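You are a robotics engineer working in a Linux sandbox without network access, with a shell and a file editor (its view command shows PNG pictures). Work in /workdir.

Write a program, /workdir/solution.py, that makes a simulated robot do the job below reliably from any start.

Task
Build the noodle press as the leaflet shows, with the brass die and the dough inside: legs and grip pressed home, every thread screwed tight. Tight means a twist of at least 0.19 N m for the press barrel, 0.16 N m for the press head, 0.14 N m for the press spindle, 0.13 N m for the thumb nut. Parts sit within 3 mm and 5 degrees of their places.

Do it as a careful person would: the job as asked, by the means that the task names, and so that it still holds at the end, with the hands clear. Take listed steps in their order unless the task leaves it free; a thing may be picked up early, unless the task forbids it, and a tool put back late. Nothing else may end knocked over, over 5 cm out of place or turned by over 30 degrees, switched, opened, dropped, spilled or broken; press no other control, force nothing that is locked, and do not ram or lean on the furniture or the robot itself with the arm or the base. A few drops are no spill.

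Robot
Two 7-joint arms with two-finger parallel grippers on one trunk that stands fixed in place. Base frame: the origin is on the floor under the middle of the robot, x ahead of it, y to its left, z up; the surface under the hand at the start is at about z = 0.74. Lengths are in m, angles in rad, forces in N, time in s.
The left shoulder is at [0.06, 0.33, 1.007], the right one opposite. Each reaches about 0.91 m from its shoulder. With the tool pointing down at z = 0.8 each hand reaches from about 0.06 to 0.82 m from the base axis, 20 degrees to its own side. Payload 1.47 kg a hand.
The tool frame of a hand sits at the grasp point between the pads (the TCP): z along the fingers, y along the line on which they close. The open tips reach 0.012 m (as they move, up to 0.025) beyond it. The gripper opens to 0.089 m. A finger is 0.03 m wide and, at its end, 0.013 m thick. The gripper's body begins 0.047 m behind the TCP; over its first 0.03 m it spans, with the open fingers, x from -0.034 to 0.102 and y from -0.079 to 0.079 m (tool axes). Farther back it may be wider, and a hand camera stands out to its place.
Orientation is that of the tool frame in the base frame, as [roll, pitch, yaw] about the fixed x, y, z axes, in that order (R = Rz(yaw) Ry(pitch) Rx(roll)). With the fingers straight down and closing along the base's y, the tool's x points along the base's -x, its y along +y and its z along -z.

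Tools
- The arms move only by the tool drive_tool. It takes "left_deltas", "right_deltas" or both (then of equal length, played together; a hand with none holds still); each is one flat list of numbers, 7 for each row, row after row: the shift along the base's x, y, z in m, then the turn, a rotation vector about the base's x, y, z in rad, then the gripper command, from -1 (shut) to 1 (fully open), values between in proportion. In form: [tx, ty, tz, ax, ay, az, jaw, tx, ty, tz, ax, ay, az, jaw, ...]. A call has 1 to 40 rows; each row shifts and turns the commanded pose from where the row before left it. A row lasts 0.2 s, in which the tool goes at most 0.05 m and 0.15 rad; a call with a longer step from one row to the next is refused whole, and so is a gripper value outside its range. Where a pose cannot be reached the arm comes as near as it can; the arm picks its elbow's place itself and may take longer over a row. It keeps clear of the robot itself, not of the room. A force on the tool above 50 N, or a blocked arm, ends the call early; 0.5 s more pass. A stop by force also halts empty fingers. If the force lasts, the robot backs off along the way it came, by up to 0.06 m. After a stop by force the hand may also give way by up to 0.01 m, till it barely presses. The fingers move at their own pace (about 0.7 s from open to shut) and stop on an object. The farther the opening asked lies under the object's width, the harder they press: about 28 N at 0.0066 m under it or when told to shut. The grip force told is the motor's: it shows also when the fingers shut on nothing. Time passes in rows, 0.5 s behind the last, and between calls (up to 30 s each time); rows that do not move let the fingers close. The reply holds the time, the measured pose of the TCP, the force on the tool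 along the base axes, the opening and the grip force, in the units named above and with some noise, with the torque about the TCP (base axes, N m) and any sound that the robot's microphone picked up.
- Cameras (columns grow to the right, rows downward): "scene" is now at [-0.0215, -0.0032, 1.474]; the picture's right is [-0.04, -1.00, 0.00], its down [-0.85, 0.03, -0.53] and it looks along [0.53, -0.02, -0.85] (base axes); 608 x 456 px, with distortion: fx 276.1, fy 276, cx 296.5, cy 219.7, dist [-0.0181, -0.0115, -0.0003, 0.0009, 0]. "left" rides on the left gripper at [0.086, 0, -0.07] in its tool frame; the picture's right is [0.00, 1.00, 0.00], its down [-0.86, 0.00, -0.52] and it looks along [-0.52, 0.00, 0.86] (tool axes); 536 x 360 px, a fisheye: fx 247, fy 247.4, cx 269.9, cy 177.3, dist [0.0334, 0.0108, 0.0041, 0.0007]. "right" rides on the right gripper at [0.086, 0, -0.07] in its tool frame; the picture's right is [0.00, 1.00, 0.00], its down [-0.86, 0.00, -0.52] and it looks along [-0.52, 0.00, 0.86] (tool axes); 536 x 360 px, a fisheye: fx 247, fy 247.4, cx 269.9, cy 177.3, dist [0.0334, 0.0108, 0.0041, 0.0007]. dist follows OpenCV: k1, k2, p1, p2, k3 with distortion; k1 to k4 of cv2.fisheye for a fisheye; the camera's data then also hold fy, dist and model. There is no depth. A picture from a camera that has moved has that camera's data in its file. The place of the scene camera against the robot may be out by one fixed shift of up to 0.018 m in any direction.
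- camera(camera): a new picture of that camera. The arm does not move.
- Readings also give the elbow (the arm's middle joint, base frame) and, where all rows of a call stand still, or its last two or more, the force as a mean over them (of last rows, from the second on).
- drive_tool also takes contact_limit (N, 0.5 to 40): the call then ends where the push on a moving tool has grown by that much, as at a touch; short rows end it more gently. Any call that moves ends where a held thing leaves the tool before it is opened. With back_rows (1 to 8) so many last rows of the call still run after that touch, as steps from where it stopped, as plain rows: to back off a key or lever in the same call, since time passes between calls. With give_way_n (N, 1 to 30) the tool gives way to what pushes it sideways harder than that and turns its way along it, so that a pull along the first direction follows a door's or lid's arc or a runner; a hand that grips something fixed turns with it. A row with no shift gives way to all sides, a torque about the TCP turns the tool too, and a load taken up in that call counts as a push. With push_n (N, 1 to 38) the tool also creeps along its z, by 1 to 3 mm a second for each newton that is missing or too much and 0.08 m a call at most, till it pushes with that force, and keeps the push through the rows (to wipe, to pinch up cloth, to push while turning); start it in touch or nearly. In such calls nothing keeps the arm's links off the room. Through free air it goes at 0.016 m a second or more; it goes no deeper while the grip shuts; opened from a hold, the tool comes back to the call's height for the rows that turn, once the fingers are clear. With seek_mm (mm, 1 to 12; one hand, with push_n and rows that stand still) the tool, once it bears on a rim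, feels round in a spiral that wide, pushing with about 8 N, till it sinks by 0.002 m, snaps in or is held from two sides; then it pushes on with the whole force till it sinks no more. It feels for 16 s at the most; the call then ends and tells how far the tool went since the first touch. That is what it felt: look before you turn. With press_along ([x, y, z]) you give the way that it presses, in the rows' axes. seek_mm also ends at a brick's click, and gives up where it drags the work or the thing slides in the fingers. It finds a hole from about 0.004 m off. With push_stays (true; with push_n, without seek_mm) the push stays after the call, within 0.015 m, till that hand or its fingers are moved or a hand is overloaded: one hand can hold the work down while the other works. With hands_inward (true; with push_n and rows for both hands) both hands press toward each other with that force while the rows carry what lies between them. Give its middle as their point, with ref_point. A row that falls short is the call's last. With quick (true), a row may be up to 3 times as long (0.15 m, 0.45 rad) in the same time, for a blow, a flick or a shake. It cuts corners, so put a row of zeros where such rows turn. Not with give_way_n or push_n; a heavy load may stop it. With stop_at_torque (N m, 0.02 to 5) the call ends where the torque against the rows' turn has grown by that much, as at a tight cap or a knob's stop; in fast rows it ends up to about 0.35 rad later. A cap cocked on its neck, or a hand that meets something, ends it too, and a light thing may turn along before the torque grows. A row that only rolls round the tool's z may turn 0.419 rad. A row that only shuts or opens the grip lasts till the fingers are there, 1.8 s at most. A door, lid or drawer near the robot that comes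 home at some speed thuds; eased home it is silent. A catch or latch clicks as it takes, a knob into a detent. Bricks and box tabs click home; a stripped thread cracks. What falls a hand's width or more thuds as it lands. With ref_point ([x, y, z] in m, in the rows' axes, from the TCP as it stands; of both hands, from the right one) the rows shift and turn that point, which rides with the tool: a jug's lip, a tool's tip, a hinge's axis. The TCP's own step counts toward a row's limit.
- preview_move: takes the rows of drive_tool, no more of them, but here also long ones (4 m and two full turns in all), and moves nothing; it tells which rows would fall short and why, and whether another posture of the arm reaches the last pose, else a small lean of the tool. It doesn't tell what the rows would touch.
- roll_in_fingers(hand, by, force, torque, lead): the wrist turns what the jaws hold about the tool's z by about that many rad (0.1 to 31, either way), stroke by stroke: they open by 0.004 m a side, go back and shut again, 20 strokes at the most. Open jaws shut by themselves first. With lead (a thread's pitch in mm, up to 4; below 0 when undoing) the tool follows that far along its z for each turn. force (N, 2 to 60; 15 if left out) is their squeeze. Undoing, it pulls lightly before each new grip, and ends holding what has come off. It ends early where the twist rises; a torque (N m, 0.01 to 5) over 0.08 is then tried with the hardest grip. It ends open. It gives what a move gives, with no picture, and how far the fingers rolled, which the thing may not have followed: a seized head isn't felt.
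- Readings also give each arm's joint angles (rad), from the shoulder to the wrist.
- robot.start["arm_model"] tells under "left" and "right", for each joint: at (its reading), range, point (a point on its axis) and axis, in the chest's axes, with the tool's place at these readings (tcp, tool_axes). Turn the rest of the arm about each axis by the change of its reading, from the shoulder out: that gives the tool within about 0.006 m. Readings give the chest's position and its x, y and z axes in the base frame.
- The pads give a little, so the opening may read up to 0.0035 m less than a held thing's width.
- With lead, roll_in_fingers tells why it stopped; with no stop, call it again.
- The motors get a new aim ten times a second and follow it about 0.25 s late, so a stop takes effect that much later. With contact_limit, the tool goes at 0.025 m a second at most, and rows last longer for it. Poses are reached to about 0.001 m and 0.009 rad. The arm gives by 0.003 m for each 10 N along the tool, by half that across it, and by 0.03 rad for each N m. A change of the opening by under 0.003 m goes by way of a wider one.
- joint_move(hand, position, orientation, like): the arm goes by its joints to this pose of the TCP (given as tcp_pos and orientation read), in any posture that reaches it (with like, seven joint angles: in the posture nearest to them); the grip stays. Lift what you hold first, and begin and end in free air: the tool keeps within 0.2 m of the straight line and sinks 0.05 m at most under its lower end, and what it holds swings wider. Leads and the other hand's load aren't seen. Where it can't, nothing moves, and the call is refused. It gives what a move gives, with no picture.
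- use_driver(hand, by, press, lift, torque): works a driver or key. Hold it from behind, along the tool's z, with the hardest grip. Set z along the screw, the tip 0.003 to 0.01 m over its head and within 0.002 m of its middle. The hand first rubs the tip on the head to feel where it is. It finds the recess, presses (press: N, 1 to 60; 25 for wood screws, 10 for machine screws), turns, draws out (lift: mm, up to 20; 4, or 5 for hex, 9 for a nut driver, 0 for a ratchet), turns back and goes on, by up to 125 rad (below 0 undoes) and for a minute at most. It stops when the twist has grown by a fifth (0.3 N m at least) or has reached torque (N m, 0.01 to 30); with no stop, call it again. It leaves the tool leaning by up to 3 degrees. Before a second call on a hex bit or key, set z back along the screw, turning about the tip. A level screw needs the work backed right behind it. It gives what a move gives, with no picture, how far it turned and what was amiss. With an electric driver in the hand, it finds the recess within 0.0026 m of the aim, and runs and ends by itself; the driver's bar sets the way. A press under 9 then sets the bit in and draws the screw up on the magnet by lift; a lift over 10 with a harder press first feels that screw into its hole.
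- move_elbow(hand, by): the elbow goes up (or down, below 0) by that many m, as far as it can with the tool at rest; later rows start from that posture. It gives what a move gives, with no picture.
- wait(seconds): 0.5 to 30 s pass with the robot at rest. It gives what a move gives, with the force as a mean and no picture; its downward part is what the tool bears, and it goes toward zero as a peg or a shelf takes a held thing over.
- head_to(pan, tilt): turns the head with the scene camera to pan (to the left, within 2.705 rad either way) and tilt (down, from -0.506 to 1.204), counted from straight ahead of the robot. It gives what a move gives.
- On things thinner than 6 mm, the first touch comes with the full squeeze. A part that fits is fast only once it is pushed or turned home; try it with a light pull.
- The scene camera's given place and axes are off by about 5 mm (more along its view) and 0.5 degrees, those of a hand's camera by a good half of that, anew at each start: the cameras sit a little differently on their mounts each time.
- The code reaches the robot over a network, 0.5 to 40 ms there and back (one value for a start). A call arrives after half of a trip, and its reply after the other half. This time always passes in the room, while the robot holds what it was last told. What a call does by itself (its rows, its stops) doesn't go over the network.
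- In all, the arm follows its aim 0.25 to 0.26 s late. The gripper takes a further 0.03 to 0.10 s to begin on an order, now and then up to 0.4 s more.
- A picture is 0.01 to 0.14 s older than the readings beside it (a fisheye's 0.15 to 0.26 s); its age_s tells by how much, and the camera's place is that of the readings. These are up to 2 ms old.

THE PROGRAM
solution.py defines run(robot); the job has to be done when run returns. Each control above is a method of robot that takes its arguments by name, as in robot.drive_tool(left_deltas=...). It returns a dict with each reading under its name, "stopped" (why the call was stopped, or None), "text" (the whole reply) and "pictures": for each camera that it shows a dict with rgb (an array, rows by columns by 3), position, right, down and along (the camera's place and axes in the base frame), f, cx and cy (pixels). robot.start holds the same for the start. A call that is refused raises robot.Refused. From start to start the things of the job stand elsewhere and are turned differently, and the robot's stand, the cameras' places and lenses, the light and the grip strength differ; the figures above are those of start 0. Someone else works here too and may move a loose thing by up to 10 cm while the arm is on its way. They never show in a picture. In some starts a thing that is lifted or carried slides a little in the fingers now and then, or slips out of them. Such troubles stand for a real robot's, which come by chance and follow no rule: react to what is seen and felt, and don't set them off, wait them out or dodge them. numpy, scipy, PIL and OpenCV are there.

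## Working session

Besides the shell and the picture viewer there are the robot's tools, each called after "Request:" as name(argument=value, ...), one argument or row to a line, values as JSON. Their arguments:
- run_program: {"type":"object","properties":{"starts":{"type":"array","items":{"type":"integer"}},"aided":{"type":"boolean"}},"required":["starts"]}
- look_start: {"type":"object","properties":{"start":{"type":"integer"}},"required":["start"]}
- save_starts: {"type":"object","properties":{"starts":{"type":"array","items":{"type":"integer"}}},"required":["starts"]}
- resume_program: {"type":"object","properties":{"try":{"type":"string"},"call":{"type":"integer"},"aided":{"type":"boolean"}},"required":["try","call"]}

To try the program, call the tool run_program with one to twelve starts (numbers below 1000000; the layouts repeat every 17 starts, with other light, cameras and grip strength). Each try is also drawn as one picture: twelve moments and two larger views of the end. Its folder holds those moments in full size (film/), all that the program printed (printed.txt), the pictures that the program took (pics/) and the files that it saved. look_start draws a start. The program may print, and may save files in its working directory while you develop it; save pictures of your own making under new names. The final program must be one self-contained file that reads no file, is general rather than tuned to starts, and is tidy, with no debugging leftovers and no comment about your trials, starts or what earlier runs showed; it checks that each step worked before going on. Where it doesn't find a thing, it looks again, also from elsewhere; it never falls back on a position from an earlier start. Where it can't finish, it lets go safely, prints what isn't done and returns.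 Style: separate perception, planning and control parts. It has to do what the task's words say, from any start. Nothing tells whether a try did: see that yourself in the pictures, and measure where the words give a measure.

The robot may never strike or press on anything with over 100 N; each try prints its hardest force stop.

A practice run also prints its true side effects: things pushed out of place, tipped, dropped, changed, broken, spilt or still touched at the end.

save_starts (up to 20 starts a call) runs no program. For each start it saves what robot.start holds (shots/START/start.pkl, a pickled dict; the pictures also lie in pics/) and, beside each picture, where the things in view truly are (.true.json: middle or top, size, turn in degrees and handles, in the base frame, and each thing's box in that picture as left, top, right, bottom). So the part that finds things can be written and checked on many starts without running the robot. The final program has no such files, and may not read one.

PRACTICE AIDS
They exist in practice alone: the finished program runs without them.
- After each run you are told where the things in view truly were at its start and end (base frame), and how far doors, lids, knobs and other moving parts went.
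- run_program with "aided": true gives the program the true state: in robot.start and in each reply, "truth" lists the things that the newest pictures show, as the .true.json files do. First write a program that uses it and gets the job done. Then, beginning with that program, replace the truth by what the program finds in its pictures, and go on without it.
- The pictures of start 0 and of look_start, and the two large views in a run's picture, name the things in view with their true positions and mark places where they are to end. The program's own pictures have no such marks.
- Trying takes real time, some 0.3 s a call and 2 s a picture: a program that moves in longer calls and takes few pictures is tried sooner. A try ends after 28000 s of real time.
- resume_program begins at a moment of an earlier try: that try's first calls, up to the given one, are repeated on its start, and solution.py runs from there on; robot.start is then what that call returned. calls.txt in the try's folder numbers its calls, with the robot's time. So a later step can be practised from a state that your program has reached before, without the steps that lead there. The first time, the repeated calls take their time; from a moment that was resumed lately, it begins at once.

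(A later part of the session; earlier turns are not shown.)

```bash
cd /workdir; cat src/40_plan.py src/42_grasp.py
```

```text
# ======================================================================================
# PLANNING
# ======================================================================================

DOWN = np.diag([-1.0, 1.0, -1.0])      # fingers down, closing along y, the camera on the robot's side


def pointing_down(yaw):
    """The tool's orientation with the fingers down and the camera looking toward that bearing."""
    return yaw_turn(yaw) @ DOWN


class Kinematics:
    """An arm's joints. Postures are sought with the elbow up, in line with the hand, so it stays off the walls."""

    def __init__(self, start, hand):
        model = start["arm_model"][hand]
        self.zero, self.limits = np.array(model["at"]), np.array(model["range"])
        self.points, self.axes = np.array(model["point"]), unit(model["axis"])
        self.tool = Pose(model["tcp"], Rotation.from_matrix(np.array(model["tool_axes"]).T).as_matrix())
        self.chest = Pose(start["chest position"], np.array(start["chest axes"]).T)
        self.shoulder = self.chest.apply(self.points[0])

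    def forward(self, angles):
        """The tool's pose, and each joint's place and axis."""
        R, p = self.chest.R, self.chest.p
        points, axes = np.empty((7, 3)), np.empty((7, 3))
        for i in range(7):
            points[i], axes[i] = R @ self.points[i] + p, R @ self.axes[i]
            R = R @ turn(self.axes[i] * (angles[i] - self.zero[i]))
            p = points[i] - R @ self.points[i]
        return Pose(p, R) @ self.tool, points, axes

    def _first_guess(self, pose):
        wrist = pose.apply([0, 0, -0.2]) - self.shoulder
        bearing = math.atan2(wrist[1], wrist[0]) * np.sign(self.axes[0][2])
        stretch = np.clip((np.hypot(*wrist[:2]) - 0.25) / 0.45, 0, 1)
        angles = np.array([bearing, 1.3 * stretch - 0.4, 0, 2.7 - 1.6 * stretch, 0, 0.8 + 0.4 * stretch, 0])
        tool, _, axes = self.forward(angles)
        angles[6] = rotvec(swing(pose.axis, tool.axis) @ pose.R @ tool.R.T) @ axes[6]
        return angles

    def solve(self, pose, near=None):
        """The joint angles for a pose, or None where it is out of easy reach.

        With near, the posture follows on from that one, so the wrist does not unwind on the way.
        """
        angles = self._first_guess(pose) if near is None else np.array(near, float)
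        free = [0, 1, 3, 4, 5, 6]
        for _ in range(40):
            tool, points, axes = self.forward(angles)
            error = np.r_[pose.p - tool.p, 0.3 * cv2.Rodrigues(pose.R @ tool.R.T)[0].ravel()]
            if np.abs(error).max() < 2e-4:
                break
            jacobian = np.r_[np.cross(axes, tool.p - points).T, 0.3 * axes.T][:, free]
            step = jacobian.T @ np.linalg.solve(jacobian @ jacobian.T + 2e-4 * np.eye(6), error)
            angles[free] += step / max(1, np.abs(step).max() / 0.5)
        else:
            return None
        if near is None:
            angles[6] = wrap(angles[6])
        margins = np.array([0.1, 0.1, 0.1, 0.01, 0.1, 0.1, 0.12])
        within = (angles > self.limits[:, 0] + margins).all() and (angles < self.limits[:, 1] - margins).all()
        return angles if within and angles[3] > 0.75 else None


@functools.lru_cache(64)
def hand_boxes(opening):
    """Boxes round the whole hand with its camera, in the tool frame."""
    return finger_boxes(opening) + [(np.array([0.03, -0.025, -0.14]), np.array([0.104, 0.025, -0.048])),
                                    (np.array([-0.05, -0.05, -0.29]), np.array([0.05, 0.05, -0.16]))]


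def box_distance(points, low, high):
    return np.linalg.norm(np.maximum(np.maximum(low - points, points - high), 0), axis=1)


def box_corners(low, high):
    return np.where(np.arange(8)[:, None] & [1, 2, 4], high, low)


class Space:
    """The free room that one arm has among the things, the other arm and the walls."""

    LINK_RADIUS = 0.065

    def __init__(self, world, arm, other, other_angles, without):
        self.world, self.kinematics = world, arm.kinematics
        tool, joints, _ = other.kinematics.forward(other_angles)
        self.other_hand = tool.p
        chain = [joints[0] - 0.25 * UP, joints[1], joints[3], joints[5], joints[6], tool.apply([0.03, 0, -0.05])]
        spine = np.vstack([np.linspace(a, b, 10) for a, b in zip(chain, chain[1:])])
        shell = (spine[:, None] + 0.075 * np.vstack([np.eye(3), -np.eye(3)])).reshape(-1, 3)
        corners = world.board.pose.apply(box_corners(BOARD.low, BOARD.high - 1.5 * MM * UP)[[4, 5, 7, 6, 4]])
        rim = np.vstack([np.linspace(a, b, 200) for a, b in zip(corners, corners[1:])])
        self.cloud = np.vstack([world.clutter, shell, rim] +
                               [body.points() for body in world.bodies if body is not without])
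        self.tree = cKDTree(self.cloud)
        self._nearby = {}

    def nearby(self, point):
        """The points of the things that a hand with its middle at about this point may come close to."""
        cell = tuple(np.round(point / 0.04))
        if cell not in self._nearby:
            self._nearby[cell] = self.cloud[np.linalg.norm(self.cloud - 0.04 * np.array(cell), axis=1) < 0.26]
        return self._nearby[cell]

    def height(self, points):
        """The least height of these points over the board or the table."""
        return (points[:, 2] - TABLE - BOARD.height * self.world.on_board(points, -0.003)).min()

    def hand_height(self, tool, opening):
        return self.height(tool.apply(np.vstack([box_corners(*box) for box in hand_boxes(opening)])))

    def hand_gap(self, tool, opening, cloud=None):
        """The hand's distance from the things, told up to 0.05 m."""
        local = tool.local(self.nearby(tool.apply([0.02, 0, -0.13])) if cloud is None else cloud)
        local = local[((local > [-0.1, -0.13, -0.34]) & (local < [0.155, 0.13, 0.075])).all(1)]
        return min(box_distance(local, *box).min(initial=0.05) for box in hand_boxes(opening))

    def arm_gap(self, angles):
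        """The distance of forearm and wrist from the things and from the walls beside and behind the table."""
        _, joints, _ = self.kinematics.forward(angles)
        spine = np.vstack([np.linspace(joints[3], joints[5], 8), np.linspace(joints[5], joints[6], 3)])
        walls = (np.array([0.42, 0.66]) - self.world.board.pose.local(spine)[:, :2]).min()
        return min(self.tree.query(spine, distance_upper_bound=0.2)[0].min(), walls) - self.LINK_RADIUS

    def gap(self, tool, angles, opening, load=None):
        """The least distance of arm, hand and load (points in the tool frame) from anything."""
        gap = min(self.hand_gap(tool, opening), self.hand_height(tool, opening), self.arm_gap(angles))
        if load is None:
            return gap
        points = tool.apply(load)
        return min(gap, self.height(points), self.tree.query(points, distance_upper_bound=0.05)[0].min())



class Pinch:
    """How the fingers take a part, in mm.

    width: the part's width there. tips: the point between the fingertips, from the upright line about which the grasp
    may be spun. face: the heights between which the pads can bear. room: what the open fingers leave on each side.
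    roll: a sideways lean of the hand, for a slanted wall.
    """

    def __init__(self, width, tips, face, room=8, roll=0.0, spins=24, about=(0, 0)):
        self.width, self.tips, self.face = width * MM, np.array(tips, float) * MM, np.array(face, float) * MM
        self.room, self.roll, self.about = room * MM, roll, np.r_[about, 0] * MM
        self.spins = np.arange(spins) * 2 * math.pi / spins


# The first pinch of a part is the one by which it is fitted; the others only get it out of a tight corner.
PINCHES = {
    LEG: [Pinch(15.2, (0, 0, 26), (30, 68), 9)],
    DISH: [Pinch(3, (0, 44, 10), (10, 25), roll=-0.43)],
    COLLAR: [Pinch(53.4, (0, 0, 9.3), (8, 17), 7)],
    DIE: [Pinch(46.6, (0, 0, 11), (8, 18), 7)],
    BARREL: [Pinch(53.6, (0, 0, 42), (35, 74), 7)],
    DOUGH: [Pinch(38.4, (0, 0, 28), (14, 37))],
    PISTON: [Pinch(15.8, (0, 0, 18), (14, 28))],
    HEAD: [Pinch(31.8, (0, 0, 19), (18, 35))],
    SPINDLE: [Pinch(28, (0, 0, 52), (56.5, 70.5), 9)],
    CRANK: [Pinch(21.8, (6, 0, 2), (0, 11), 7, spins=2), Pinch(11.4, (0, 0, 2), (0, 11), 7, spins=2, about=(32, 0)),
            Pinch(7.8, (0, 0, 13), (12, 26), 7, spins=8, about=(CRANK_ARM, 0))],
    NUT: [Pinch(25, (0, 0, 5), (3.5, 16), 7)],
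    GRIP: [Pinch(21.8, (0, 0, 10), (14, 30), 7)],
}
FITTING_TURN = {COLLAR: COLLAR.period, CRANK: SPINDLE.period}      # the turns after which these fit their seats again
SLENDER = (LEG, SPINDLE)        # these stand poorly on the board, and their long shanks leave room for a leaning hand
LEAST_ROOM = 3.5 * MM


class Grasp:
    """The tool's pose in a part's frame: spun about the part's axis and leaning about the line on which it closes.

    depth and aside shift it along the tool's z and x.
    """

    def __init__(self, shape, pinch, spin=0.0, flip=0, lean=0.0, depth=0.0, aside=0.0, room=None):
        self.shape, self.width, self.spin, self.lean = shape, pinch.width, spin, lean
        self.kind = pinch, flip, lean, depth, aside
        self.opening = pinch.width + 2 * (room or pinch.room)
        R = turn([pinch.roll, lean, 0]) @ yaw_turn(math.pi * flip) @ DOWN
        pivot = np.r_[pinch.tips[:2], pinch.face.mean()] if lean else pinch.tips
        self.tip = tip_reach(pinch.width)
        unspun = Pose(pivot + R @ [aside, 0, depth - self.tip], R)
        self.tool = Pose(pinch.about, yaw_turn(spin)) @ unspun
        face = unspun.local(pinch.tips * [1, 1, 0] + np.arange(*pinch.face, MM)[:, None] * UP)
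        self.hold = MM * np.count_nonzero((np.abs(face[:, 0]) < 0.015) & (face[:, 2] < self.tip))

    def standoff(self):
        """How far back the hand stands when its fingertips are clear of the part."""
        return 0.015 + self.tip - self.tool.local(self.shape.surface())[:, 2].min()

    @property
    def loosened(self):
        """The opening at which the part is let go."""
        return self.width + 0.008


class Move:
    """A planned carry: an arm takes a body with a grasp and brings it to a target pose."""

    def __init__(self, cost, arm, body, grasp, target):
        self.cost, self.arm, self.body, self.grasp, self.target = cost, arm, body, grasp, target
        self.final = False      # whether the target is the body's place in the press


def backed(tool, distance):
    return tool.shifted(-distance * tool.axis)


def cheapest(moves):
    return min((move for move in moves if move), key=lambda move: move.cost, default=None)


def both_ways(*degrees):
    return [sign * math.radians(angle) for angle in degrees for sign in (-1, 1)]


def resting(shape, spot, R):
    """The pose at which a part so turned lies with its middle over a spot and its lowest point on it."""
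    return Pose(spot - R @ shape.middle * [1, 1, 0] - (shape.surface() @ R[2]).min() * UP, R)


class Planner:
    """Chooses hands, grasps and ways."""

    LEANS = both_ways(15, 30, 45, 60)
    STEEPEST = 1.08     # the tool's greatest angle from straight down
    HOVER = 0.02        # a carried part is looked at so far over its seat's entry
    ALL_TURNS = np.arange(24) * math.pi / 12

    def __init__(self, world, arms):
        self.world, self.arms = world, arms
        self.failures = []      # tool poses at which a grasp went wrong

    def space(self, arm, without=None, other_parked=True):
        other = next(other for other in self.arms if other is not arm)
        return Space(self.world, arm, other, other.parked_angles if other_parked else other.angles, without)

    def stance_cost(self, space, poses, opening, least_gap):
        """The cost of coming to the first of these tool poses from the others; None where the arm cannot."""
        apart = np.linalg.norm((poses[0].p - space.other_hand)[:2])
        angles = space.kinematics.solve(poses[0]) if apart > 0.2 else None
        gap = -1.0 if angles is None else min(space.hand_gap(pose, opening) for pose in poses)
        if gap < least_gap:
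            return None
        postures = [angles] + [space.kinematics.solve(pose, angles) for pose in poses[1:]]
        if any(posture is None or space.arm_gap(posture) < 0.01 for posture in postures):
            return None
        elbow = max(0.0, 1.4 - min(posture[3] for posture in postures)) + 3 * max(0.0, angles[3] - 2.75)
        wrist = 0.05 * angles[6] ** 2 + 0.01 * angles[6] ** 4 + math.acos(min(1.0, -poses[0].axis[2]))
        failed = sum(np.linalg.norm(tool.p - poses[0].p) < 0.02 and np.linalg.norm(rotvec(tool.R.T @ poses[0].R)) < 0.6
                     for tool in self.failures)
        return 3 * (1 - min(gap, 0.012) / 0.012) ** 2 + elbow + wrist + 3 * max(0.0, 0.3 - apart) + 2 * failed

    def deepest(self, space, body, own, pinch, spin, flip, lean, aside, room):
        """The grasp of this kind that goes deepest with the fingers clear of everything, or None."""
        for depth in np.arange(10, -7, -2) * MM if lean else np.arange(0, -9, -2) * MM:
            grasp = Grasp(body.shape, pinch, spin, flip, lean, depth, aside, room)
            tool = body.pose @ grasp.tool
            if -tool.axis[2] < math.cos(self.STEEPEST) or abs(tool.R[2, 1]) > 0.4 + abs(pinch.roll):
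                return None
            if (grasp.hold >= 0.004 and min(space.hand_height(tool, grasp.width), space.hand_height(tool, grasp.opening)) > MM
                    and space.hand_gap(tool, grasp.opening) > 0.002
                    and not (lean and space.hand_gap(tool, grasp.opening, own) < MM)):
                return grasp
        return None

    def picks(self, space, body, leans, cramped=False):
        """The best grasps, with their costs, by which an arm can take a body up."""
        if np.linalg.norm((body.middle - space.kinematics.shoulder)[:2]) > 0.75 + 0.15 * any(leans):
            return []
        uphill = body.pose.R[2, :2] if body.pose.tilt > 0.02 and body.shape.period < 2 else (1, 0)
        asides, rooms = ((0.0, -0.007, 0.007), (None, LEAST_ROOM)) if cramped else ((0.0,), (None,))
        own, picks = body.points(), []
        for pinch in PINCHES[body.shape][:None if cramped else 1]:
            for spin, flip, lean, aside, room in itertools.product(
                    pinch.spins + math.atan2(uphill[1], uphill[0]), range(1 + bool(pinch.roll)), leans, asides, rooms):
                grasp = self.deepest(space, body, own, pinch, spin, flip, lean, aside, room)
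                if grasp:
                    tool = body.pose @ grasp.tool
                    cost = self.stance_cost(space, [tool, backed(tool, grasp.standoff), tool.raised(0.03)],
                                            grasp.opening, 0.002)
                    if cost is not None:
                        firmness = min(grasp.hold, 0.012) + min(grasp.kind[3], 0) / 2 - abs(aside) / 3
                        picks.append((cost + 0.5 * abs(lean) + 0.8 * bool(room) - 100 * firmness, grasp))
        return sorted(picks, key=lambda pick: pick[0])[:16]

    def carries(self, arm, body, seats, picks, hover, turns, may_drop=0.0):
        """For each seat, the cheapest move of a body there by one of these picks.

        A seat is a pose, and turns are the angles about the upright by which the body may arrive turned from it.
        """
        space = self.space(arm, body)
        for seat in seats:
            costs, moves = {}, []
            for (cost, grasp), angle in itertools.product(picks, turns):
                angle -= grasp.spin * (len(turns) > 4 and seat.tilt < 0.02 and not body.shape.period > 2)
                target = seat.turned(yaw_turn(angle), seat.apply(body.shape.middle) if may_drop else seat.p)
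                tool = target @ grasp.tool
                key = grasp.kind, tuple(np.round(tool.R, 2).ravel()), tuple(np.round(tool.p, 3))
                if key not in costs:
                    drop = max(0.0, MM - space.hand_height(tool, grasp.loosened))
                    tool = tool.raised(drop)
                    fits = -tool.axis[2] > math.cos(self.STEEPEST) and drop <= may_drop
                    costs[key] = drop, self.stance_cost(space, [tool, tool.raised(hover), backed(tool, grasp.standoff)],
                                                        grasp.loosened, 0.0005) if fits else None
                drop, arrival = costs[key]
                if arrival is not None:
                    outward = target.apply(body.shape.middle)[0] - seat.p[0]
                    moves.append(Move(cost + arrival + 200 * drop + 20 * outward * (not may_drop), arm, body, grasp,
                                      target.raised(drop)))
            yield cheapest(moves)

    def to_press(self, body, step, leans=(0.0,)):
        """A move straight to the step's seat, or None."""
        seat = self.world.seat_of(step).raised(step.rest)
        turns = np.arange(0, 6.28, FITTING_TURN[body.shape]) if body.shape in FITTING_TURN else self.ALL_TURNS
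        move = cheapest(next(self.carries(arm, body, [seat], self.picks(self.space(arm, body), body, leans),
                                          step.entry - step.rest + self.HOVER, turns)) for arm in self.arms)
        if move:
            move.final = True
        return move

    def free_spots(self, body, near):
        """Places on the board with room round them, the nearest to a place first."""
        reach = np.linalg.norm((body.shape.surface() - body.shape.middle)[:, :2 + (body.pose.tilt > 0.8)], axis=1).max()
        spots = self.world.board.pose.apply(level_grid((-0.12, -0.36), (0.13, 0.37), 0.02, BOARD.height).reshape(-1, 3))
        others = np.vstack([other.points() for other in self.world.bodies if other is not body])
        room = cKDTree(others[:, :2]).query(spots[:, :2])[0] - reach
        order = np.argsort(np.linalg.norm(spots - near, axis=1) + 4 * np.maximum(0, 0.06 - room))
        chosen = []
        for spot in spots[order[room[order] > 0.015]]:
            if all(np.linalg.norm(spot - other) > 0.05 for other in chosen):
                chosen.append(spot)
        return chosen[:12]

    def to_board(self, body, R, leans, cramped, onward):
        """A move that sets a body, so turned, on a free spot from which an onward move can be found; or None."""
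        seats = [resting(body.shape, spot, R) for spot in self.free_spots(body, self.world.press[0].pose.p)]
        options = [self.carries(arm, body, seats, self.picks(self.space(arm, body), body, leans, cramped),
                                self.HOVER, self.ALL_TURNS[::2], 0.012) for arm in self.arms]
        start = body.pose
        for move in filter(None, map(cheapest, zip(*options))):
            body.pose = move.target.raised(self.world.board.top[2] - move.target.apply(body.shape.surface())[:, 2].min())
            try:
                if onward():
                    return move
            finally:
                body.pose = start
        return None

    def next_move(self, bodies, step):
        """The move that brings one of these like parts to the step's seat, or a stage nearer to it; or None."""
        def direct(body):
            return self.to_press(body, step) or body.shape in SLENDER and self.to_press(body, step, self.LEANS)

        def stood_up(body, leans, cramped=False):
            return self.to_board(body, np.eye(3), leans, cramped, lambda: self.to_press(body, step))

        def moved_lying(body):
            return body.pose.tilt > 0.8 and self.to_board(
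                body, swing(body.pose.axis, unit(body.pose.axis * [1, 1, 0])) @ body.pose.R, both_ways(75, 90), True,
                lambda: direct(body) or stood_up(body, self.LEANS))

        stages = (lambda body: self.to_press(body, step), direct,
                  lambda body: body.pose.tilt < 0.02 and stood_up(body, [0.0]),
                  lambda body: stood_up(body, [0.0] + self.LEANS),
                  lambda body: body.pose.tilt < 1.3 and stood_up(body, [0.0] + self.LEANS[:6], True), moved_lying)
        return next(filter(None, (stage(body) for stage in stages for body in bodies)), None)

    def spot_for_load(self, arm):
        """A pose on the board at which an arm can put down what it holds, or None."""
        space, shape = self.space(arm), arm.load.shape
        for spot in self.free_spots(arm.load, arm.pose.p):
            options = []
            for yaw, tilt in itertools.product(self.ALL_TURNS[::2], {0.0, 1.2 * (shape is LEG)}):
                target = resting(shape, spot, yaw_turn(yaw) @ turn(tilt * arm.grip.R[1]))
                tool = arm.tool_for(target)
                drop = max(0.0, MM - space.hand_height(tool, arm.opening))
                cost = self.stance_cost(space, [tool.raised(drop), tool.raised(drop + 0.04)], arm.opening + 0.008, 0.003)
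                if cost is not None:
                    options.append((cost + 200 * drop, target.raised(drop)))
            if options:
                return min(options, key=lambda option: option[0])[1]
        return None

    def regrasp(self, body):
        """A move that only takes hold of a body, along its axis."""
        return cheapest(Move(cost, arm, body, grasp, body.pose) for arm in self.arms
                        for cost, grasp in self.picks(self.space(arm, body), body, (0.0,)))

    # Ways through the free room

    def column(self, space, pose, angles, opening, load):
        """Stations (pose, angles, gap) from a pose upward, drawn toward the shoulder where the arm would not reach."""
        stations = [(pose, angles, space.gap(pose, angles, opening, load))]
        while pose.p[2] < 1.17:
            inward = unit((space.kinematics.shoulder - pose.p) * [1, 1, 0])
            for pull in np.arange(0, 0.06, 0.008):
                higher = pose.shifted(0.025 * UP + pull * inward)
                posture = space.kinematics.solve(higher, angles)
                if posture is not None:
                    break
            else:
                break
            pose, angles, gap = higher, posture, space.gap(higher, posture, opening, load)
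            if gap < min(0.003, stations[-1][2] - MM):
                break
            stations.append((pose, angles, gap))
        return stations

    @staticmethod
    def sweep(kinematics, start, end):
        """Poses and angles along the straight line between two postures."""
        count = math.ceil((np.abs(end - start) / [0.035, 0.04, 0.1, 0.05, 0.1, 0.07, 0.17]).max()) + 1
        return [(kinematics.forward(angles)[0], angles) for angles in np.linspace(start, end, count + 1)]

    def route(self, arm, goal, opening):
        """Three lists of stations that lead to a pose: up, across (the ends of straight joint moves), and down."""
        space, kinematics = self.space(arm, other_parked=False), arm.kinematics
        load = arm.load and arm.grip.apply(arm.load.shape.surface()[::7])
        end = kinematics.solve(goal)
        if end is None:
            raise Trouble("a pose is out of reach")
        start = kinematics.solve(arm.pose, arm.angles)
        rise = self.column(space, arm.pose, arm.angles if start is None else start, arm.opening, load)
        fall = self.column(space, goal, end, opening, load)
        wanted, options = 0.02 if arm.load else 0.03, []

        def rate(ups, across, downs):
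            gap = min(across[0][2], across[-1][2])
            for (_, a, _), (_, b, _) in zip(across, across[1:]):
                for pose, angles in self.sweep(kinematics, a, b):
                    if gap > 0.003:
                        gap = min(gap, space.gap(pose, angles, arm.opening, load))
            options.append((gap, (ups, across, downs)))
            return gap

        for level in np.arange(max(rise[0][0].p[2], fall[0][0].p[2]) + MM, 1.22, 0.025):
            ups, downs = ([station for station in column if station[0].p[2] < level] for column in (rise, fall))
            if rate(ups[1:], [ups[-1], downs[-1]], downs[-2::-1]) >= wanted:
                return options[-1][1]
        folded = (rise[-1][1] + fall[-1][1]) / 2
        folded[1:6] = [-0.3, 0, 1.83, 0, 1.61]
        rate(rise[1:], [rise[-1], (kinematics.forward(folded)[0], folded, 1.0), fall[-1]], fall[-2::-1])
        gap, way = max(options, key=lambda option: option[0])
        if gap < 0.005:
            raise Trouble("there is no free way")
        return way

    def clear_above(self, arm, pose, opening, wanted=0.02):
        """The lowest reachable pose over this one with that much room round the hand, or None."""
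        space = self.space(arm)
        inward = unit((arm.kinematics.shoulder - pose.p) * [1, 1, 0])
        for height, pull in itertools.product(np.arange(0, 0.3, 0.02), np.arange(0, 0.1, 0.02)):
            shifted = pose.shifted(height * UP + pull * inward)
            angles = arm.kinematics.solve(shifted)
            if angles is not None and space.gap(shifted, angles, opening) >= wanted:
                return shifted
        return None

    def lookouts(self, place, opening):
        """An arm and up to three poses from which its camera sees a place closely from different sides."""
        arm = min(self.arms, key=lambda arm: np.linalg.norm(arm.kinematics.shoulder - place))
        bearing = math.atan2(*(place - arm.kinematics.shoulder)[1::-1])
        poses = [self.clear_above(arm, Pose(place + yaw_turn(yaw) @ [-0.025, 0, 0.085], pointing_down(yaw)), opening)
                 for yaw in bearing + math.pi + np.array([-2.1, 0, 2.1])]
        return arm, [pose for pose in poses if pose]
```

```bash
cd /workdir; cat src/50_arm.py; cat devtail.py xw.py x2.py mk.sh
```

```text
# ======================================================================================
# CONTROL
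# ======================================================================================

WIDEST = 0.089


class Refusal(Trouble):
    """The robot refused a call, and nothing moved."""


class Slip(Trouble):
    """A part has left the fingers."""

    def __init__(self, name, place):
        super().__init__(f"the {name} slipped out of the fingers")
        self.place = place


class Lost(Trouble):
    """A part cannot be found any more."""


def still(rows):
    return [np.zeros(6)] * rows


def creep(shift, step):
    """Rows of at most that length along a straight line."""
    count = max(1, math.ceil(np.linalg.norm(shift) / step))
    return [np.r_[np.asarray(shift) / count, 0, 0, 0]] * count


class Link:
    """The robot, with its newest readings."""

    def __init__(self, robot):
        self.robot, self.readings = robot, robot.start

    def call(self, control, **arguments):
        try:
            reply = getattr(self.robot, control)(**arguments)
        except self.robot.Refused as refusal:
            raise Refusal(f"{control} was refused: {refusal}") from refusal
        if "time" in reply:
            self.readings = reply
        return reply


class Arm:
    """One arm with its gripper and camera."""

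    def __init__(self, link, hand):
        self.link, self.hand = link, hand
        self.kinematics = Kinematics(link.robot.start, hand)
        self.mount = Mount()
        self.aim = self.pose           # the commanded pose, as far as it is known
        self.asked = self.opening      # the opening that the fingers were last told
        self.load = None               # the body in the fingers
        self.grip = None               # its pose in the tool frame
        self.snapped = False           # whether a snap was heard since the load was taken
        self.grasp = None              # the grasp by which it was taken
        self.side = 1 if hand == "left" else -1
        self.parking = Pose([0.33, 0.38 * self.side, 1.12], pointing_down(math.pi))
        self.parked_angles = self.kinematics.solve(self.parking)

    def read(self, name):
        return np.array(self.link.readings[f"{self.hand}_{name}"], float)

    @property
    def pose(self):
        return Pose(self.read("tcp_pos"), Rotation.from_euler("xyz", self.read("orientation")).as_matrix())

    @property
    def opening(self):
        return float(self.read("opening"))

    @property
    def angles(self):
        return self.read("joint angles")

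    @property
    def parked(self):
        return np.linalg.norm(self.pose.p - self.parking.p) < 0.03

    @property
    def load_pose(self):
        return self.pose @ self.grip

    def tool_for(self, pose):
        """The tool's pose at which the load has this one."""
        return pose @ self.grip.inverse()

    def act(self, control, **arguments):
        """Makes a call that moves this arm; gives the reason of a stop, or None."""
        reply = self.link.call(control, **arguments)
        self.aim = self.pose
        self.snapped |= "snap" in reply["text"].partition("heard:")[2].partition("\n")[0]
        if self.load and "left the tool" in (reply["stopped"] or ""):
            name, self.load = self.load.shape.name, None
            raise Slip(name, self.load_pose.p)
        return reply["stopped"]

    def drive(self, steps, **options):
        """Plays rows of (shift, turn); gives the reason of a stop, or None."""
        jaw = float(np.clip(2 * self.asked / WIDEST - 1, -1, 1))
        for first in range(0, len(steps), 40):
            rows = [float(value) for step in steps[first:first + 40] for value in (*step, jaw)]
            stopped = self.act("drive_tool", **{f"{self.hand}_deltas": rows}, **options)
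            if stopped:
                return stopped
        return None

    def steps_through(self, poses, speed=1.0):
        """Rows along straight legs through these poses, starting and ending gently."""
        poses = [self.aim] + list(poses)
        shifts = [b.p - a.p for a, b in zip(poses, poses[1:])]
        turns = [rotvec(b.R @ a.R.T) for a, b in zip(poses, poses[1:])]
        marks = np.r_[0, np.cumsum([max(np.linalg.norm(s) / 0.047, np.linalg.norm(t) / 0.14, 1e-6) / speed
                                    for s, t in zip(shifts, turns)])]
        ramp = int(np.clip(math.ceil(2.2 * math.sqrt(marks[-1] * speed)), 1, 4))
        pace = np.convolve(np.ones(math.ceil(marks[-1])), np.hanning(ramp + 2)[1:-1])
        steps, last = [], poses[0]
        for mark in np.cumsum(pace) / pace.sum() * marks[-1]:
            leg = min(np.searchsorted(marks, mark, "right"), len(shifts)) - 1
            share = (mark - marks[leg]) / (marks[leg + 1] - marks[leg])
            pose = Pose(poses[leg].p + share * shifts[leg], turn(share * turns[leg]) @ poses[leg].R)
            steps.append(np.r_[pose.p - last.p, rotvec(pose.R @ last.R.T)])
            last = pose
        return steps

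    def glide(self, *poses, speed=1.0, rest=1):
        """Moves through these poses in free air."""
        stopped = self.drive(self.steps_through(poses, speed) + still(rest))
        if stopped:
            raise Trouble(f"the {self.hand} arm met something: {stopped}")
        # Each move ends a little off its aim, by chance; only a larger miss is a lasting one.
        miss = self.pose.p - poses[-1].p
        if np.linalg.norm(miss) < 0.002:
            self.aim = self.pose.shifted(-miss / 2)

    def swing_to(self, pose, angles):
        """Goes to a pose by the joints, which also puts the elbow back up."""
        stopped = self.act("joint_move", hand=self.hand, position=pose.p.tolist(), like=angles.tolist(),
                           orientation=Rotation.from_matrix(pose.R).as_euler("xyz").tolist())
        if stopped:
            raise Trouble(f"the {self.hand} arm met something: {stopped}")

    def roll(self, angle, pitch, torque):
        """Turns the load about the tool's axis, stroke by stroke; gives the angle rolled and whether it is tight."""
        stopped = self.act("roll_in_fingers", hand=self.hand, by=angle, force=20, torque=torque,
                           lead=math.copysign(pitch, angle))
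        self.asked = self.opening if angle > 0 else 0.0
        if stopped and "twist" not in stopped and angle > 0:
            raise Trouble(f"the turning was stopped: {stopped}")
        rolled = re.search(r"fingers rolled: (\S+)", self.link.readings["text"])
        return abs(float(rolled.group(1))) if rolled else 0.0, bool(stopped)

    def set_opening(self, width):
        self.asked = float(np.clip(width, 0, WIDEST))
        self.drive(still(1))

    def look(self):
        picture = self.link.call("camera", camera=self.hand)["pictures"][self.hand]
        return View(picture, self.pose, self.opening, self.mount)


# ---- dev helpers
import time,pickle,traceback,os,json
T0=time.time()
np.set_printoptions(precision=3,suppress=True,linewidth=200)
def log(*a):
    with open('log.txt','a') as f: f.write(' '.join(map(str,a))+'\n')
NAMES={'press base':BASE,'noodle dish':DISH,'three-armed collar':COLLAR,'brass die':DIE,'rice dough':DOUGH,'piston':PISTON,'crank':CRANK,'press leg':LEG,'press barrel':BARREL,'press head':HEAD,'press spindle':SPINDLE,'thumb nut':NUT,'wooden grip':GRIP,'steel die':STEEL_DIE}
def said(l):
    return ' | '.join(x.split('; the commanded')[0] for x in l['text'].split('\n') if not x.startswith(('time','left_','right_','chest','head pan','left joints','right joints')))
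# ---- logging wrapper
REC=[]; TRUTH={}; S=dict(b=None,n=0)
def now(): return '%4.0f'%S['b'].link.readings['time']
def note_truth(r):
    for t in r.get('truth') or ():
        k=t['name']
        if k=='press leg':
            old=[u for u in TRUTH.get(k,[]) if np.linalg.norm(np.array(u['centre'])-t['centre'])>0.02]; TRUTH[k]=(old+[t])[-5:]
        else: TRUTH[k]=[t]
def vs(body,pose=None):
    pose=pose or body.pose; sh=body.shape
    ts=[t for k,l in TRUTH.items() if NAMES.get(k) is sh for t in l]
    if not ts: return ''
    def err(t):
        yaw=math.radians(t['yaw'])+math.pi/2*(sh in (BASE,COLLAR))
        if sh is COLLAR: return pose.p-(np.array(t['centre'])-yaw_turn(yaw)@((sh.low+sh.high)/2))
        return pose.apply((sh.low+sh.high)/2)-t['centre']
    t=min(ts,key=lambda t:np.linalg.norm(err(t))); s=f"err{(err(t)*1e3).round(1)} tilt {math.degrees(pose.tilt):.0f}/{t['tilt']}"
    if sh.period: s+=f" dyaw {math.degrees(wrap(pose.yaw-math.radians(t['yaw'])-math.pi/2*(sh in (BASE,COLLAR)),sh.period)):.1f}"
    return s
def snap(b): return (b.shape.name,b.pose.p.copy(),b.pose.R.copy(),b.sure)
def wsnap():
    w=S['b'].world
    return w and dict(board=snap(w.board),rack=snap(w.rack),press=[snap(b) for b in w.press],loose=[snap(b) for b in w.loose])
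def dump():
    w=S['b'].world
    pickle.dump(dict(rec=REC,clutter=w and w.clutter,mounts={a.hand:(a.mount.fix.p,a.mount.fix.R,a.mount.green) for a in S['b'].arms}),open('rec.pkl','wb'))
def wrapm(cls,name,after=None,before=None):
    f=getattr(cls,name)
    def g(*a,**k):
        if before: before(*a,**k)
        r=f(*a,**k)
        if after: after(r,*a,**k)
        return r
    setattr(cls,name,g)
def after_call(r,link,control,**k):
    S['n']+=1; note_truth(r)
    if control=='camera': S['pic']=r['pictures'][k['camera']]; return
    h=k.get('hand') or ('left' if 'left_deltas' in k else 'right'); o={x:y for x,y in k.items() if x not in('left_deltas','right_deltas','hand','position','orientation','like')}
    txt=' | '.join(x for x in said(r).split(' | ') if x.strip())
    if o or txt: log('     ',now(),'#%d'%S['n'],control[:5],h[0],o,'p',np.array(r[h+'_tcp_pos']).round(4).tolist(),'F',r[h+'_contact_force'],'w',r[h+'_opening'],txt.replace('the force on the tool changed by as much as was asked','touch')[:230])
wrapm(Link,'call',after_call)
def after_look(v,arm):
    v.n=len(REC); p=dict(S['pic']); p['rgb']=cv2.imencode('.png',p['rgb'])[1]
    REC.append(dict(hand=arm.hand,pic=p,p=v.tool.p,R=v.tool.R,opening=v.opening,truth=[t for l in TRUTH.values() for t in l],world=wsnap(),load=arm.load and (arm.load.shape.name,arm.load_pose.p,arm.load_pose.R),time=S['b'].link.readings['time'],where=[f.name for f in traceback.extract_stack()[-7:-2]]))
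wrapm(Arm,'look',after_look)
N=lambda views:'v'+','.join(str(v.n) for v in views) if len(views)<5 else f'v{views[0].n}..{views[-1].n}'
def after_find(r,s,shapes):
    log('  ',now(),'FIND',N(s.views),[x.name for x in shapes] if len(shapes)<5 else len(shapes),'->',len(r))
    for b in r:
        if len(r)<5 or not b.sure: log('       ',b.shape.name,'r%.2f'%b.rating,b.middle,'sure' if b.sure else '',vs(b))
wrapm(Search,'find',after_find)
wrapm(World,'confirm',lambda r,w,b,v:(len(v)<5 or not r) and log('  ',now(),'confirm',N(v),b.shape.name,r,'r%.2f'%b.rating,vs(b)))
wrapm(World,'locate_press',lambda r,w,v,h=():log('  ',now(),'press',N(v),r,'s%.2f'%w.press_support,vs(w.press[0])))
wrapm(World,'measure_fitted',lambda r,w,b,st,v:log('  ',now(),'fitted',N(v),b.shape.name,'s%.2f shown %.0f'%(r.support,r.shown),'dz%.1f'%((r.middle-b.middle)[2]*1e3),'tilt%.0f'%math.degrees(r.pose.tilt),vs(r)))
wrapm(World,'measure_turn',lambda r,w,b,v,o:log('  ',now(),'turn',N(v),b.shape.name,vs(b)))
_mh=measure_held
def measure_held(body,view,firm=True):
    old=body.pose; _mh(body,view,firm)
    log('  ',now(),'held',N([view]),body.shape.name,'s%.2f'%body.support,'moved',(view.tool.R.T@(body.pose.p-old.p)*1e3).round(1),np.degrees(view.tool.R.T@rotvec(body.pose.R@old.R.T)).round(1),vs(body))
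def before_approach(b,m):
    g=m.grasp; log(now(),'#%d'%S['n'],'==',m.body.shape.name,m.arm.hand,'final' if m.final else 'RELAY','c%.1f'%m.cost,'lean%.0f'%math.degrees(g.lean),'depth%.0f aside%.0f'%(g.kind[3]*1e3,g.kind[4]*1e3),m.body.middle,'->',m.target.p,'real %.0f'%(time.time()-T0))
wrapm(Builder,'approach',None,before_approach)
wrapm(Builder,'close_on',lambda r,b,m:log('  ',now(),'closed w%.1f'%(m.arm.opening*1e3),'grip',((m.arm.grip.p-m.grasp.tool.inverse().p)*1e3).round(1)))
wrapm(Builder,'carry_out',lambda *a:dump())
_print=print
def print(*a): log(now(),'!!',*a); _print(*a)
def run(robot):
    S['b']=b=Builder(robot); note_truth(robot.start)
    try: b.build()
    except Exception: log(traceback.format_exc()); _print('CRASH')
    finally: dump(); log('END',now(),'real %.0f'%(time.time()-T0))
del STEPS[1:]
#!/bin/bash
# mk.sh experiment.py : sources + dev helpers + experiment
cd /workdir; cat src/*.py devtail.py "$@" > solution.py; python3 -m py_compile solution.py && date
```

```bash
cd /workdir; cat src/60_build.py; cat rv.py
```

```text
class Builder:
    """Carries out the leaflet's steps."""

    ATTEMPTS = 6
    TWIST_MARGIN = 1.5
    # Where the left hand stands for a survey: x, y and the bearing in which it looks. The right hand mirrors it.
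    SURVEYS = ([(0.36, 0.44, -1.57), (0.58, 0.42, -1.57), (0.60, 0.20, 1.57), (0.36, 0.18, 1.57), (0.38, 0.10, -1.57),
                (0.55, 0.08, -1.57)],
               [(0.33, 0.40, 0.6), (0.58, 0.44, -2.4), (0.60, 0.25, 2.4), (0.42, 0.26, -0.8), (0.33, 0.12, 0.5),
                (0.56, 0.10, 3.0)])

    def __init__(self, robot):
        self.link = Link(robot)
        self.arms = [Arm(self.link, hand) for hand in HANDS]
        self.world = self.planner = None
        self.surveys = 0
        self.last_seen = None       # where a part that has gone astray was last known to be

    def build(self):
        done = 0
        try:
            self.get_to_know_table()
            for step in STEPS:
                self.carry_out(step)
                done += 1
        except Trouble as trouble:
            print(f"Stopping: {trouble}.")
        self.stand_clear()
        if done < len(STEPS):
            print("Not fitted:", ", ".join(step.shape.name for step in STEPS[done:]))
        else:
            print("The noodle press is built.")

    # Moving about

    def travel(self, arm, goal, opening=None):
        """Parks the other hand, and brings this one to a pose."""
        self.make_way(arm)
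        self.move(arm, goal, arm.opening if opening is None else opening)

    def move(self, arm, goal, opening):
        """Brings a hand to a pose, over the things in between; an empty one opens as asked on its way down."""
        ups, across, downs = self.planner.route(arm, goal, opening)
        rise, fall = ([pose for pose, _, _ in stations] for stations in (ups, downs))
        legs = [([pose for pose, _ in self.planner.sweep(arm.kinematics, start, end)[1:-1]] + [last], end)
                for (_, start, _), (last, end, _) in zip(across, across[1:])]
        if arm.load:
            arm.glide(*rise, *[pose for poses, _ in legs for pose in poses], *fall, speed=0.7)
            return
        if rise:
            arm.glide(*rise, rest=0)
        for poses, angles in legs:
            try:
                arm.swing_to(poses[-1], angles)
            except Refusal:
                arm.glide(*poses)
        arm.asked = opening
        if fall or abs(opening - arm.opening) > 0.004:
            arm.glide(*fall, goal)

    def make_way(self, arm):
        for other in self.arms:
            if other is not arm:
                self.park(other)

    def park(self, arm):
        if arm.parked:
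            return
        if self.planner:
            self.move(arm, arm.parking, arm.opening)
        else:
            arm.swing_to(arm.parking, arm.parked_angles)

    def stand_clear(self):
        """Puts down whatever is still held and parks both hands."""
        for arm in sorted(self.arms, key=lambda arm: not arm.load):
            with contextlib.suppress(Trouble):
                self.free_hand(arm)
            try:
                self.park(arm)
            except Trouble:
                with contextlib.suppress(Trouble):
                    arm.glide(arm.pose.raised(0.08), speed=0.5)

    # Looking

    def survey(self):
        """Pictures of the whole table from both hands, from other places than the last time."""
        views = []
        places = self.SURVEYS[self.surveys % len(self.SURVEYS)]
        self.surveys += 1
        for arm in [arm for arm in self.arms if not arm.load]:
            self.make_way(arm)
            for x, y, bearing in places:
                pose = Pose([x, arm.side * y, 1.05], pointing_down(arm.side * bearing))
                if self.planner:
                    pose = self.planner.clear_above(arm, pose, WIDEST)
                    if not pose:
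                        continue
                    self.travel(arm, pose, WIDEST)
                else:
                    angles = arm.kinematics.solve(pose)
                    if angles is None:
                        continue
                    with contextlib.suppress(Refusal):
                        arm.swing_to(pose, angles)
                views.append(arm.look())
        return views

    def get_to_know_table(self):
        views = self.survey()
        try:
            self.world = World(views)
        except Trouble:
            self.world = World(views + self.survey())
        self.planner = Planner(self.world, self.arms)

    def look_round(self, place):
        """Close pictures of a place from several sides."""
        arm, poses = self.planner.lookouts(place, WIDEST)
        views = []
        for pose in poses:
            self.travel(arm, pose, WIDEST)
            views.append(arm.look())
        return views

    def seek(self, shape):
        """Looks for a part that has gone astray: first where it was last, then all over the table."""
        place, self.last_seen = self.last_seen, None
        if place is not None and self.world.find_near(shape, self.look_round(place), place):
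            return
        for _ in self.SURVEYS:
            self.world.revise(self.survey())
            if shape not in self.world.missing():
                return
        if not self.world.loose_parts(shape):
            raise Lost(f"the {shape.name} is not to be seen")

    # Taking a part

    def fetch(self, step):
        """Takes a step's part up, by a stop on the board if it lies badly or out of the right hand's reach."""
        for _ in range(10):
            if step.shape in self.world.missing():
                self.seek(step.shape)
            bodies = self.world.loose_parts(step.shape)
            doubtful = [body for body in bodies if not body.sure]
            if doubtful:
                self.doubt(doubtful[0])
                continue
            move = self.planner.next_move(bodies, step)
            if not move:
                raise Trouble(f"no hand can bring the {step.shape.name} to its place")
            if not self.approach(move):
                self.doubt(move.body)
                continue
            self.take(move, step)
            if move.final:
                return move
            self.put_down(move.arm, move.target)
        raise Trouble(f"the {step.shape.name} does not stay where it was seen")

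    def doubt(self, body):
        """Forgets a part's pose, so that it is looked for afresh."""
        self.world.loose.remove(body)
        self.last_seen = body.middle

    def approach(self, move):
        """Brings the open fingers round a part; false if a last look does not show it there."""
        arm, body, grasp = move.arm, move.body, move.grasp
        self.travel(arm, backed(body.pose @ grasp.tool, grasp.standoff), grasp.opening)
        if not self.world.confirm(body, [arm.look()]):
            return False
        tool = body.pose @ grasp.tool
        arm.glide(backed(tool, grasp.standoff - 0.005), rest=0)
        if arm.drive(creep(tool.p - arm.pose.p, 0.004) + still(1), contact_limit=4):
            if np.linalg.norm(tool.p - arm.pose.p) > 0.003:
                self.doubt(body)
                self.planner.failures.append(tool)
                arm.glide(backed(tool, grasp.standoff), speed=0.5)
                raise Trouble(f"the fingers met something at the {body.shape.name}")
        return True

    def close_on(self, move):
        arm, body, grasp = move.arm, move.body, move.grasp
        arm.set_opening(0)
        if not -0.0045 < arm.opening - grasp.width < 0.005:
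            self.doubt(body)
            self.planner.failures.append(arm.pose)
            arm.set_opening(grasp.opening)
            arm.glide(backed(arm.pose, grasp.standoff), speed=0.5)
            raise Trouble(f"the fingers did not close on the {body.shape.name} as they should")
        planned = grasp.tool.inverse()
        arm.load, arm.grasp, arm.snapped = body, grasp, False
        arm.grip = planned.shifted((arm.pose.local(body.pose.p) - planned.p) * [1, 0, 1])
        self.world.loose.remove(body)

    def take(self, move, step):
        arm, body = move.arm, move.body
        self.close_on(move)
        if body.threaded:
            arm.roll(-2 * math.pi * (step.rest / MM / step.pitch + 1), step.pitch, 2 * self.TWIST_MARGIN * step.twist)
            body.threaded = False
        out = body.pose.axis if body.shape in SLENDER and body.pose.tilt < 0.8 else UP
        arm.glide(arm.pose.shifted(0.03 * out), speed=0.5, rest=0)

    def bring_over(self, arm, target, height):
        """Carries the load over a target, and measures there how it sits in the fingers; gives the view."""
        body = arm.load
        self.travel(arm, arm.tool_for(target).raised(height))
        view = arm.look()
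        body.pose = arm.load_pose
        measure_held(body, view, firm=body.shape is not DISH)
        arm.grip = arm.pose.inverse() @ body.pose
        return view

    def let_go(self, arm):
        """Opens the fingers a little and draws them off the part."""
        body, arm.load = arm.load, None
        body.pose = arm.load_pose
        arm.set_opening(arm.grasp.loosened)
        arm.glide(backed(arm.pose, arm.grasp.standoff), speed=0.5)
        return body

    def put_down(self, arm, target):
        """Sets the load on the board."""
        self.bring_over(arm, target, 0.025)
        body = arm.load
        target = Pose(target.p, swing(body.pose.axis, target.axis) @ body.pose.R)
        arm.glide(arm.tool_for(target).raised(0.008), speed=0.5, rest=0)
        arm.drive(creep(-0.014 * UP, 0.002), contact_limit=2)
        self.let_go(arm)
        body.pose = resting(body.shape, np.r_[body.middle[:2], self.world.board.top[2]], target.R)
        body.sure = target.tilt < 0.02
        self.world.loose.append(body)

    def free_hand(self, arm):
        target = arm.load and self.planner.spot_for_load(arm)
        if target:
            self.put_down(arm, target)

    # Fitting a part

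    def carry_out(self, step):
        """Does a step; after a mishap it frees the hands, looks at how things stand and tries again."""
        for attempt in range(self.ATTEMPTS):
            try:
                if not (attempt and self.recover(step, attempt)):
                    self.fit(step)
                return
            except Lost:
                raise
            except Trouble as trouble:
                print(f"Fitting the {step.shape.name}: {trouble}.")
                if isinstance(trouble, Slip):
                    self.last_seen = np.r_[trouble.place[:2], TABLE + 0.03]
        raise Trouble(f"the {step.shape.name} could not be fitted")

    def recover(self, step, attempt):
        """True if the part turns out to lie in its place already."""
        for arm in self.arms:
            self.free_hand(arm)
            if arm.load:
                raise Lost(f"there is no room to put the {arm.load.shape.name} down")
        seat = self.world.seat_of(step)
        if self.last_seen is not None and np.linalg.norm((self.last_seen - seat.p)[:2]) < 0.04:
            body = Body(step.shape, seat)
            seen = self.see_at_seat(body, step, self.look_round(body.middle))
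            if seen and self.sits(seen, body) and step.joint in ("laid", "let in") and body.shape is not CRANK:
                self.world.press.append(body)
                return True
            if seen:
                self.world.loose.append(seen)
        if attempt % 2 == 0:
            self.world.revise(self.survey())
        return False

    def fit(self, step):
        move = self.fetch(step)
        arm = move.arm
        self.insert(move, step)
        if step.joint == "pressed":
            self.press_home(arm, step)
        if step.joint == "screwed":
            arm = self.screw_tight(move, step)
        self.check_fitted(self.let_go(arm), step, [arm.look()])

    def insert(self, move, step):
        """Lowers the load into its seat as far as it goes without pressing or turning."""
        arm, body = move.arm, move.body
        target, hover, surveyed = move.target, step.entry - step.rest + Planner.HOVER, False
        for _ in range(3):
            view = self.bring_over(arm, target, hover)
            if not self.world.locate_press([view], [body]) and not surveyed:
                on_base, surveyed = self.world.press[0].pose.inverse() @ target, True
                self.world.find_press(self.survey())
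                view = self.bring_over(arm, self.world.press[0].pose @ on_base, hover)
                self.world.locate_press([view], [body])
            seat = self.world.seat_of(step, [view], [body])
            R = swing(body.pose.axis, UP) @ body.pose.R
            if body.shape in FITTING_TURN:
                R = yaw_turn(-wrap(Pose(R=R).yaw - seat.yaw, FITTING_TURN[body.shape])) @ R
            target = Pose(seat.p + step.rest * UP, R)
            above = step.entry - step.rest + 0.005
            arm.glide(arm.tool_for(target).raised(above), speed=0.5, rest=0)
            beyond = 0.0 if step.joint == "let in" else 0.004
            touched = arm.drive(creep(-(above + beyond) * UP, 0.002), give_way_n=2, contact_limit=5)
            if touched and not arm.snapped and arm.load_pose.p[2] > target.p[2] + 0.002:
                arm.drive(still(4), push_n=8, seek_mm=3, press_along=[0, 0, -1])
            if arm.snapped or arm.load_pose.p[2] < target.p[2] + 0.003:
                return
            arm.glide(arm.pose.raised(0.015), speed=0.4, rest=0)
        raise Trouble("it does not go in")

    def press_home(self, arm, step):
        """Pushes until the part snaps in or holds against a light pull."""
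        for force in (10, 13):
            if not arm.snapped:
                arm.drive(creep(-0.006 * UP, 0.001), contact_limit=force)
            if arm.snapped or arm.drive(creep(0.004 * UP, 0.001), contact_limit=3):
                return
        arm.glide(arm.pose.raised(step.entry + 0.01), speed=0.4, rest=0)
        raise Trouble("it does not snap home")

    def screw_tight(self, move, step):
        """Turns the part until it twice bears the twist asked for; gives the arm that holds it."""
        arm, body = move.arm, move.body
        seat = self.world.seat_of(step)
        if arm.pose.axis[2] > -math.cos(0.1):
            self.let_go(arm)
            body.pose, body.sure = seat.raised(step.rest), True
            self.world.loose.append(body)
            move = self.planner.regrasp(body)
            if not move or not self.approach(move):
                raise Trouble("it cannot be gripped along its axis")
            self.close_on(move)
            arm = move.arm
        on_seat = Pose(seat.p + Grasp(body.shape, PINCHES[body.shape][0]).tool.p, swing(arm.pose.axis, -UP) @ arm.pose.R)
        turns, tight = 0.0, 0
        while turns < step.rest / MM / step.pitch + 4:
            if turns or np.linalg.norm((arm.pose.p - on_seat.p)[:2]) > 0.002:
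                arm.asked = arm.grasp.loosened
                arm.drive(still(not turns))
                arm.glide(on_seat.raised(max(0.0, step.rest - turns * step.pitch * MM) * (not tight)))
            rolled, stopped = arm.roll(0.6 if tight else 4 * math.pi, step.pitch, self.TWIST_MARGIN * step.twist)
            turns += rolled / (2 * math.pi) + 0.01
            tight = tight + 1 if stopped else 0
            if tight == 2:
                body.threaded = True
                return arm
        self.let_go(arm)
        raise Trouble("its thread does not take")

    # Checking

    def see_at_seat(self, body, step, views):
        """The part as the views show it at its seat, or None; the body itself is put where it ought to be."""
        self.world.locate_press(views, [body])
        seat = self.world.seat_of(step)
        body.pose = Pose(seat.p, yaw_turn(Pose(R=swing(body.pose.axis, UP) @ body.pose.R).yaw))
        seen = self.world.measure_fitted(body, step, views)
        seen.sure, seen.threaded = True, body.threaded
        return seen if seen.support > 0.3 else None

    @staticmethod
    def sits(seen, body):
        slant = 0.09 + CRANK_DROOP * (body.shape is CRANK)
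        return abs(seen.middle[2] - body.middle[2]) < 0.003 + 0.03 * (slant - 0.09) and seen.pose.tilt < slant

    def check_fitted(self, body, step, views):
        """Looks whether the part sits in its place; from then on it counts as a part of the press."""
        seen = self.see_at_seat(body, step, views)
        if not (seen and self.sits(seen, body)) or body.shape is SPINDLE:
            self.world.loose.append(body)
            try:
                views = views + self.look_round(body.top)
            finally:
                self.world.loose.remove(body)
            seen = self.see_at_seat(body, step, views)
        if not seen:
            self.last_seen = body.middle
            raise Trouble("it is not to be seen in its place")
        if not self.sits(seen, body):
            self.world.loose.append(seen)
            raise Trouble("it does not sit down in its place")
        self.world.press.append(body)
        if body.shape is SPINDLE:
            self.world.measure_turn(body, views, np.arange(6) * SPINDLE.period / 6)
        if body.shape is NUT:
            self.world.measure_turn(self.world.fitted(CRANK), views, (-0.1, -0.05, 0.0, 0.05, 0.1))


def run(robot):
    Builder(robot).build()
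"""replay of recorded views"""
from ds import *
import glob as _g
SH={s.name:s for s in LOOSE_PARTS+[RACK,BOARD]}
class Rec:
    def __init__(s,run,S):
        d=pickle.load(open(f'/workdir/runs/{run:03d}_start{S}/rec.pkl','rb')); s.d=d; s.rec=d['rec']; s.M={}
        for h,(p,R,g) in d['mounts'].items(): m=s.M[h]=Mount(); m.fix=Pose(p,R); m.green=g
    def view(s,n):
        r=s.rec[n]; p=dict(r['pic']); p['rgb']=cv2.imdecode(p['rgb'],1); v=View(p,Pose(r['p'],r['R']),r['opening'],s.M[r['hand']]); v.n=n; return v
    def world(s,n):
        def B(x):
            b=Body(SH[x[0]],Pose(x[1],x[2])); b.sure=x[3]; return b
        d=s.rec[n]['world']; w=World.__new__(World); w.board=B(d['board']); w.rack=B(d['rack']); w.press=[B(x) for x in d['press']]; w.loose=[B(x) for x in d['loose']]; w.clutter=s.d['clutter']; return w
    def load(s,n):
        l=s.rec[n]['load']; return l and Body(SH[l[0]],Pose(l[1],l[2]))
    def true(s,n,shape,near=None):
        ts=[t for t in s.rec[n]['truth'] if NAMES.get(t['name']) is shape]
        return true_body(min(ts,key=lambda t:0 if near is None else np.linalg.norm(near-t['centre'])))
```

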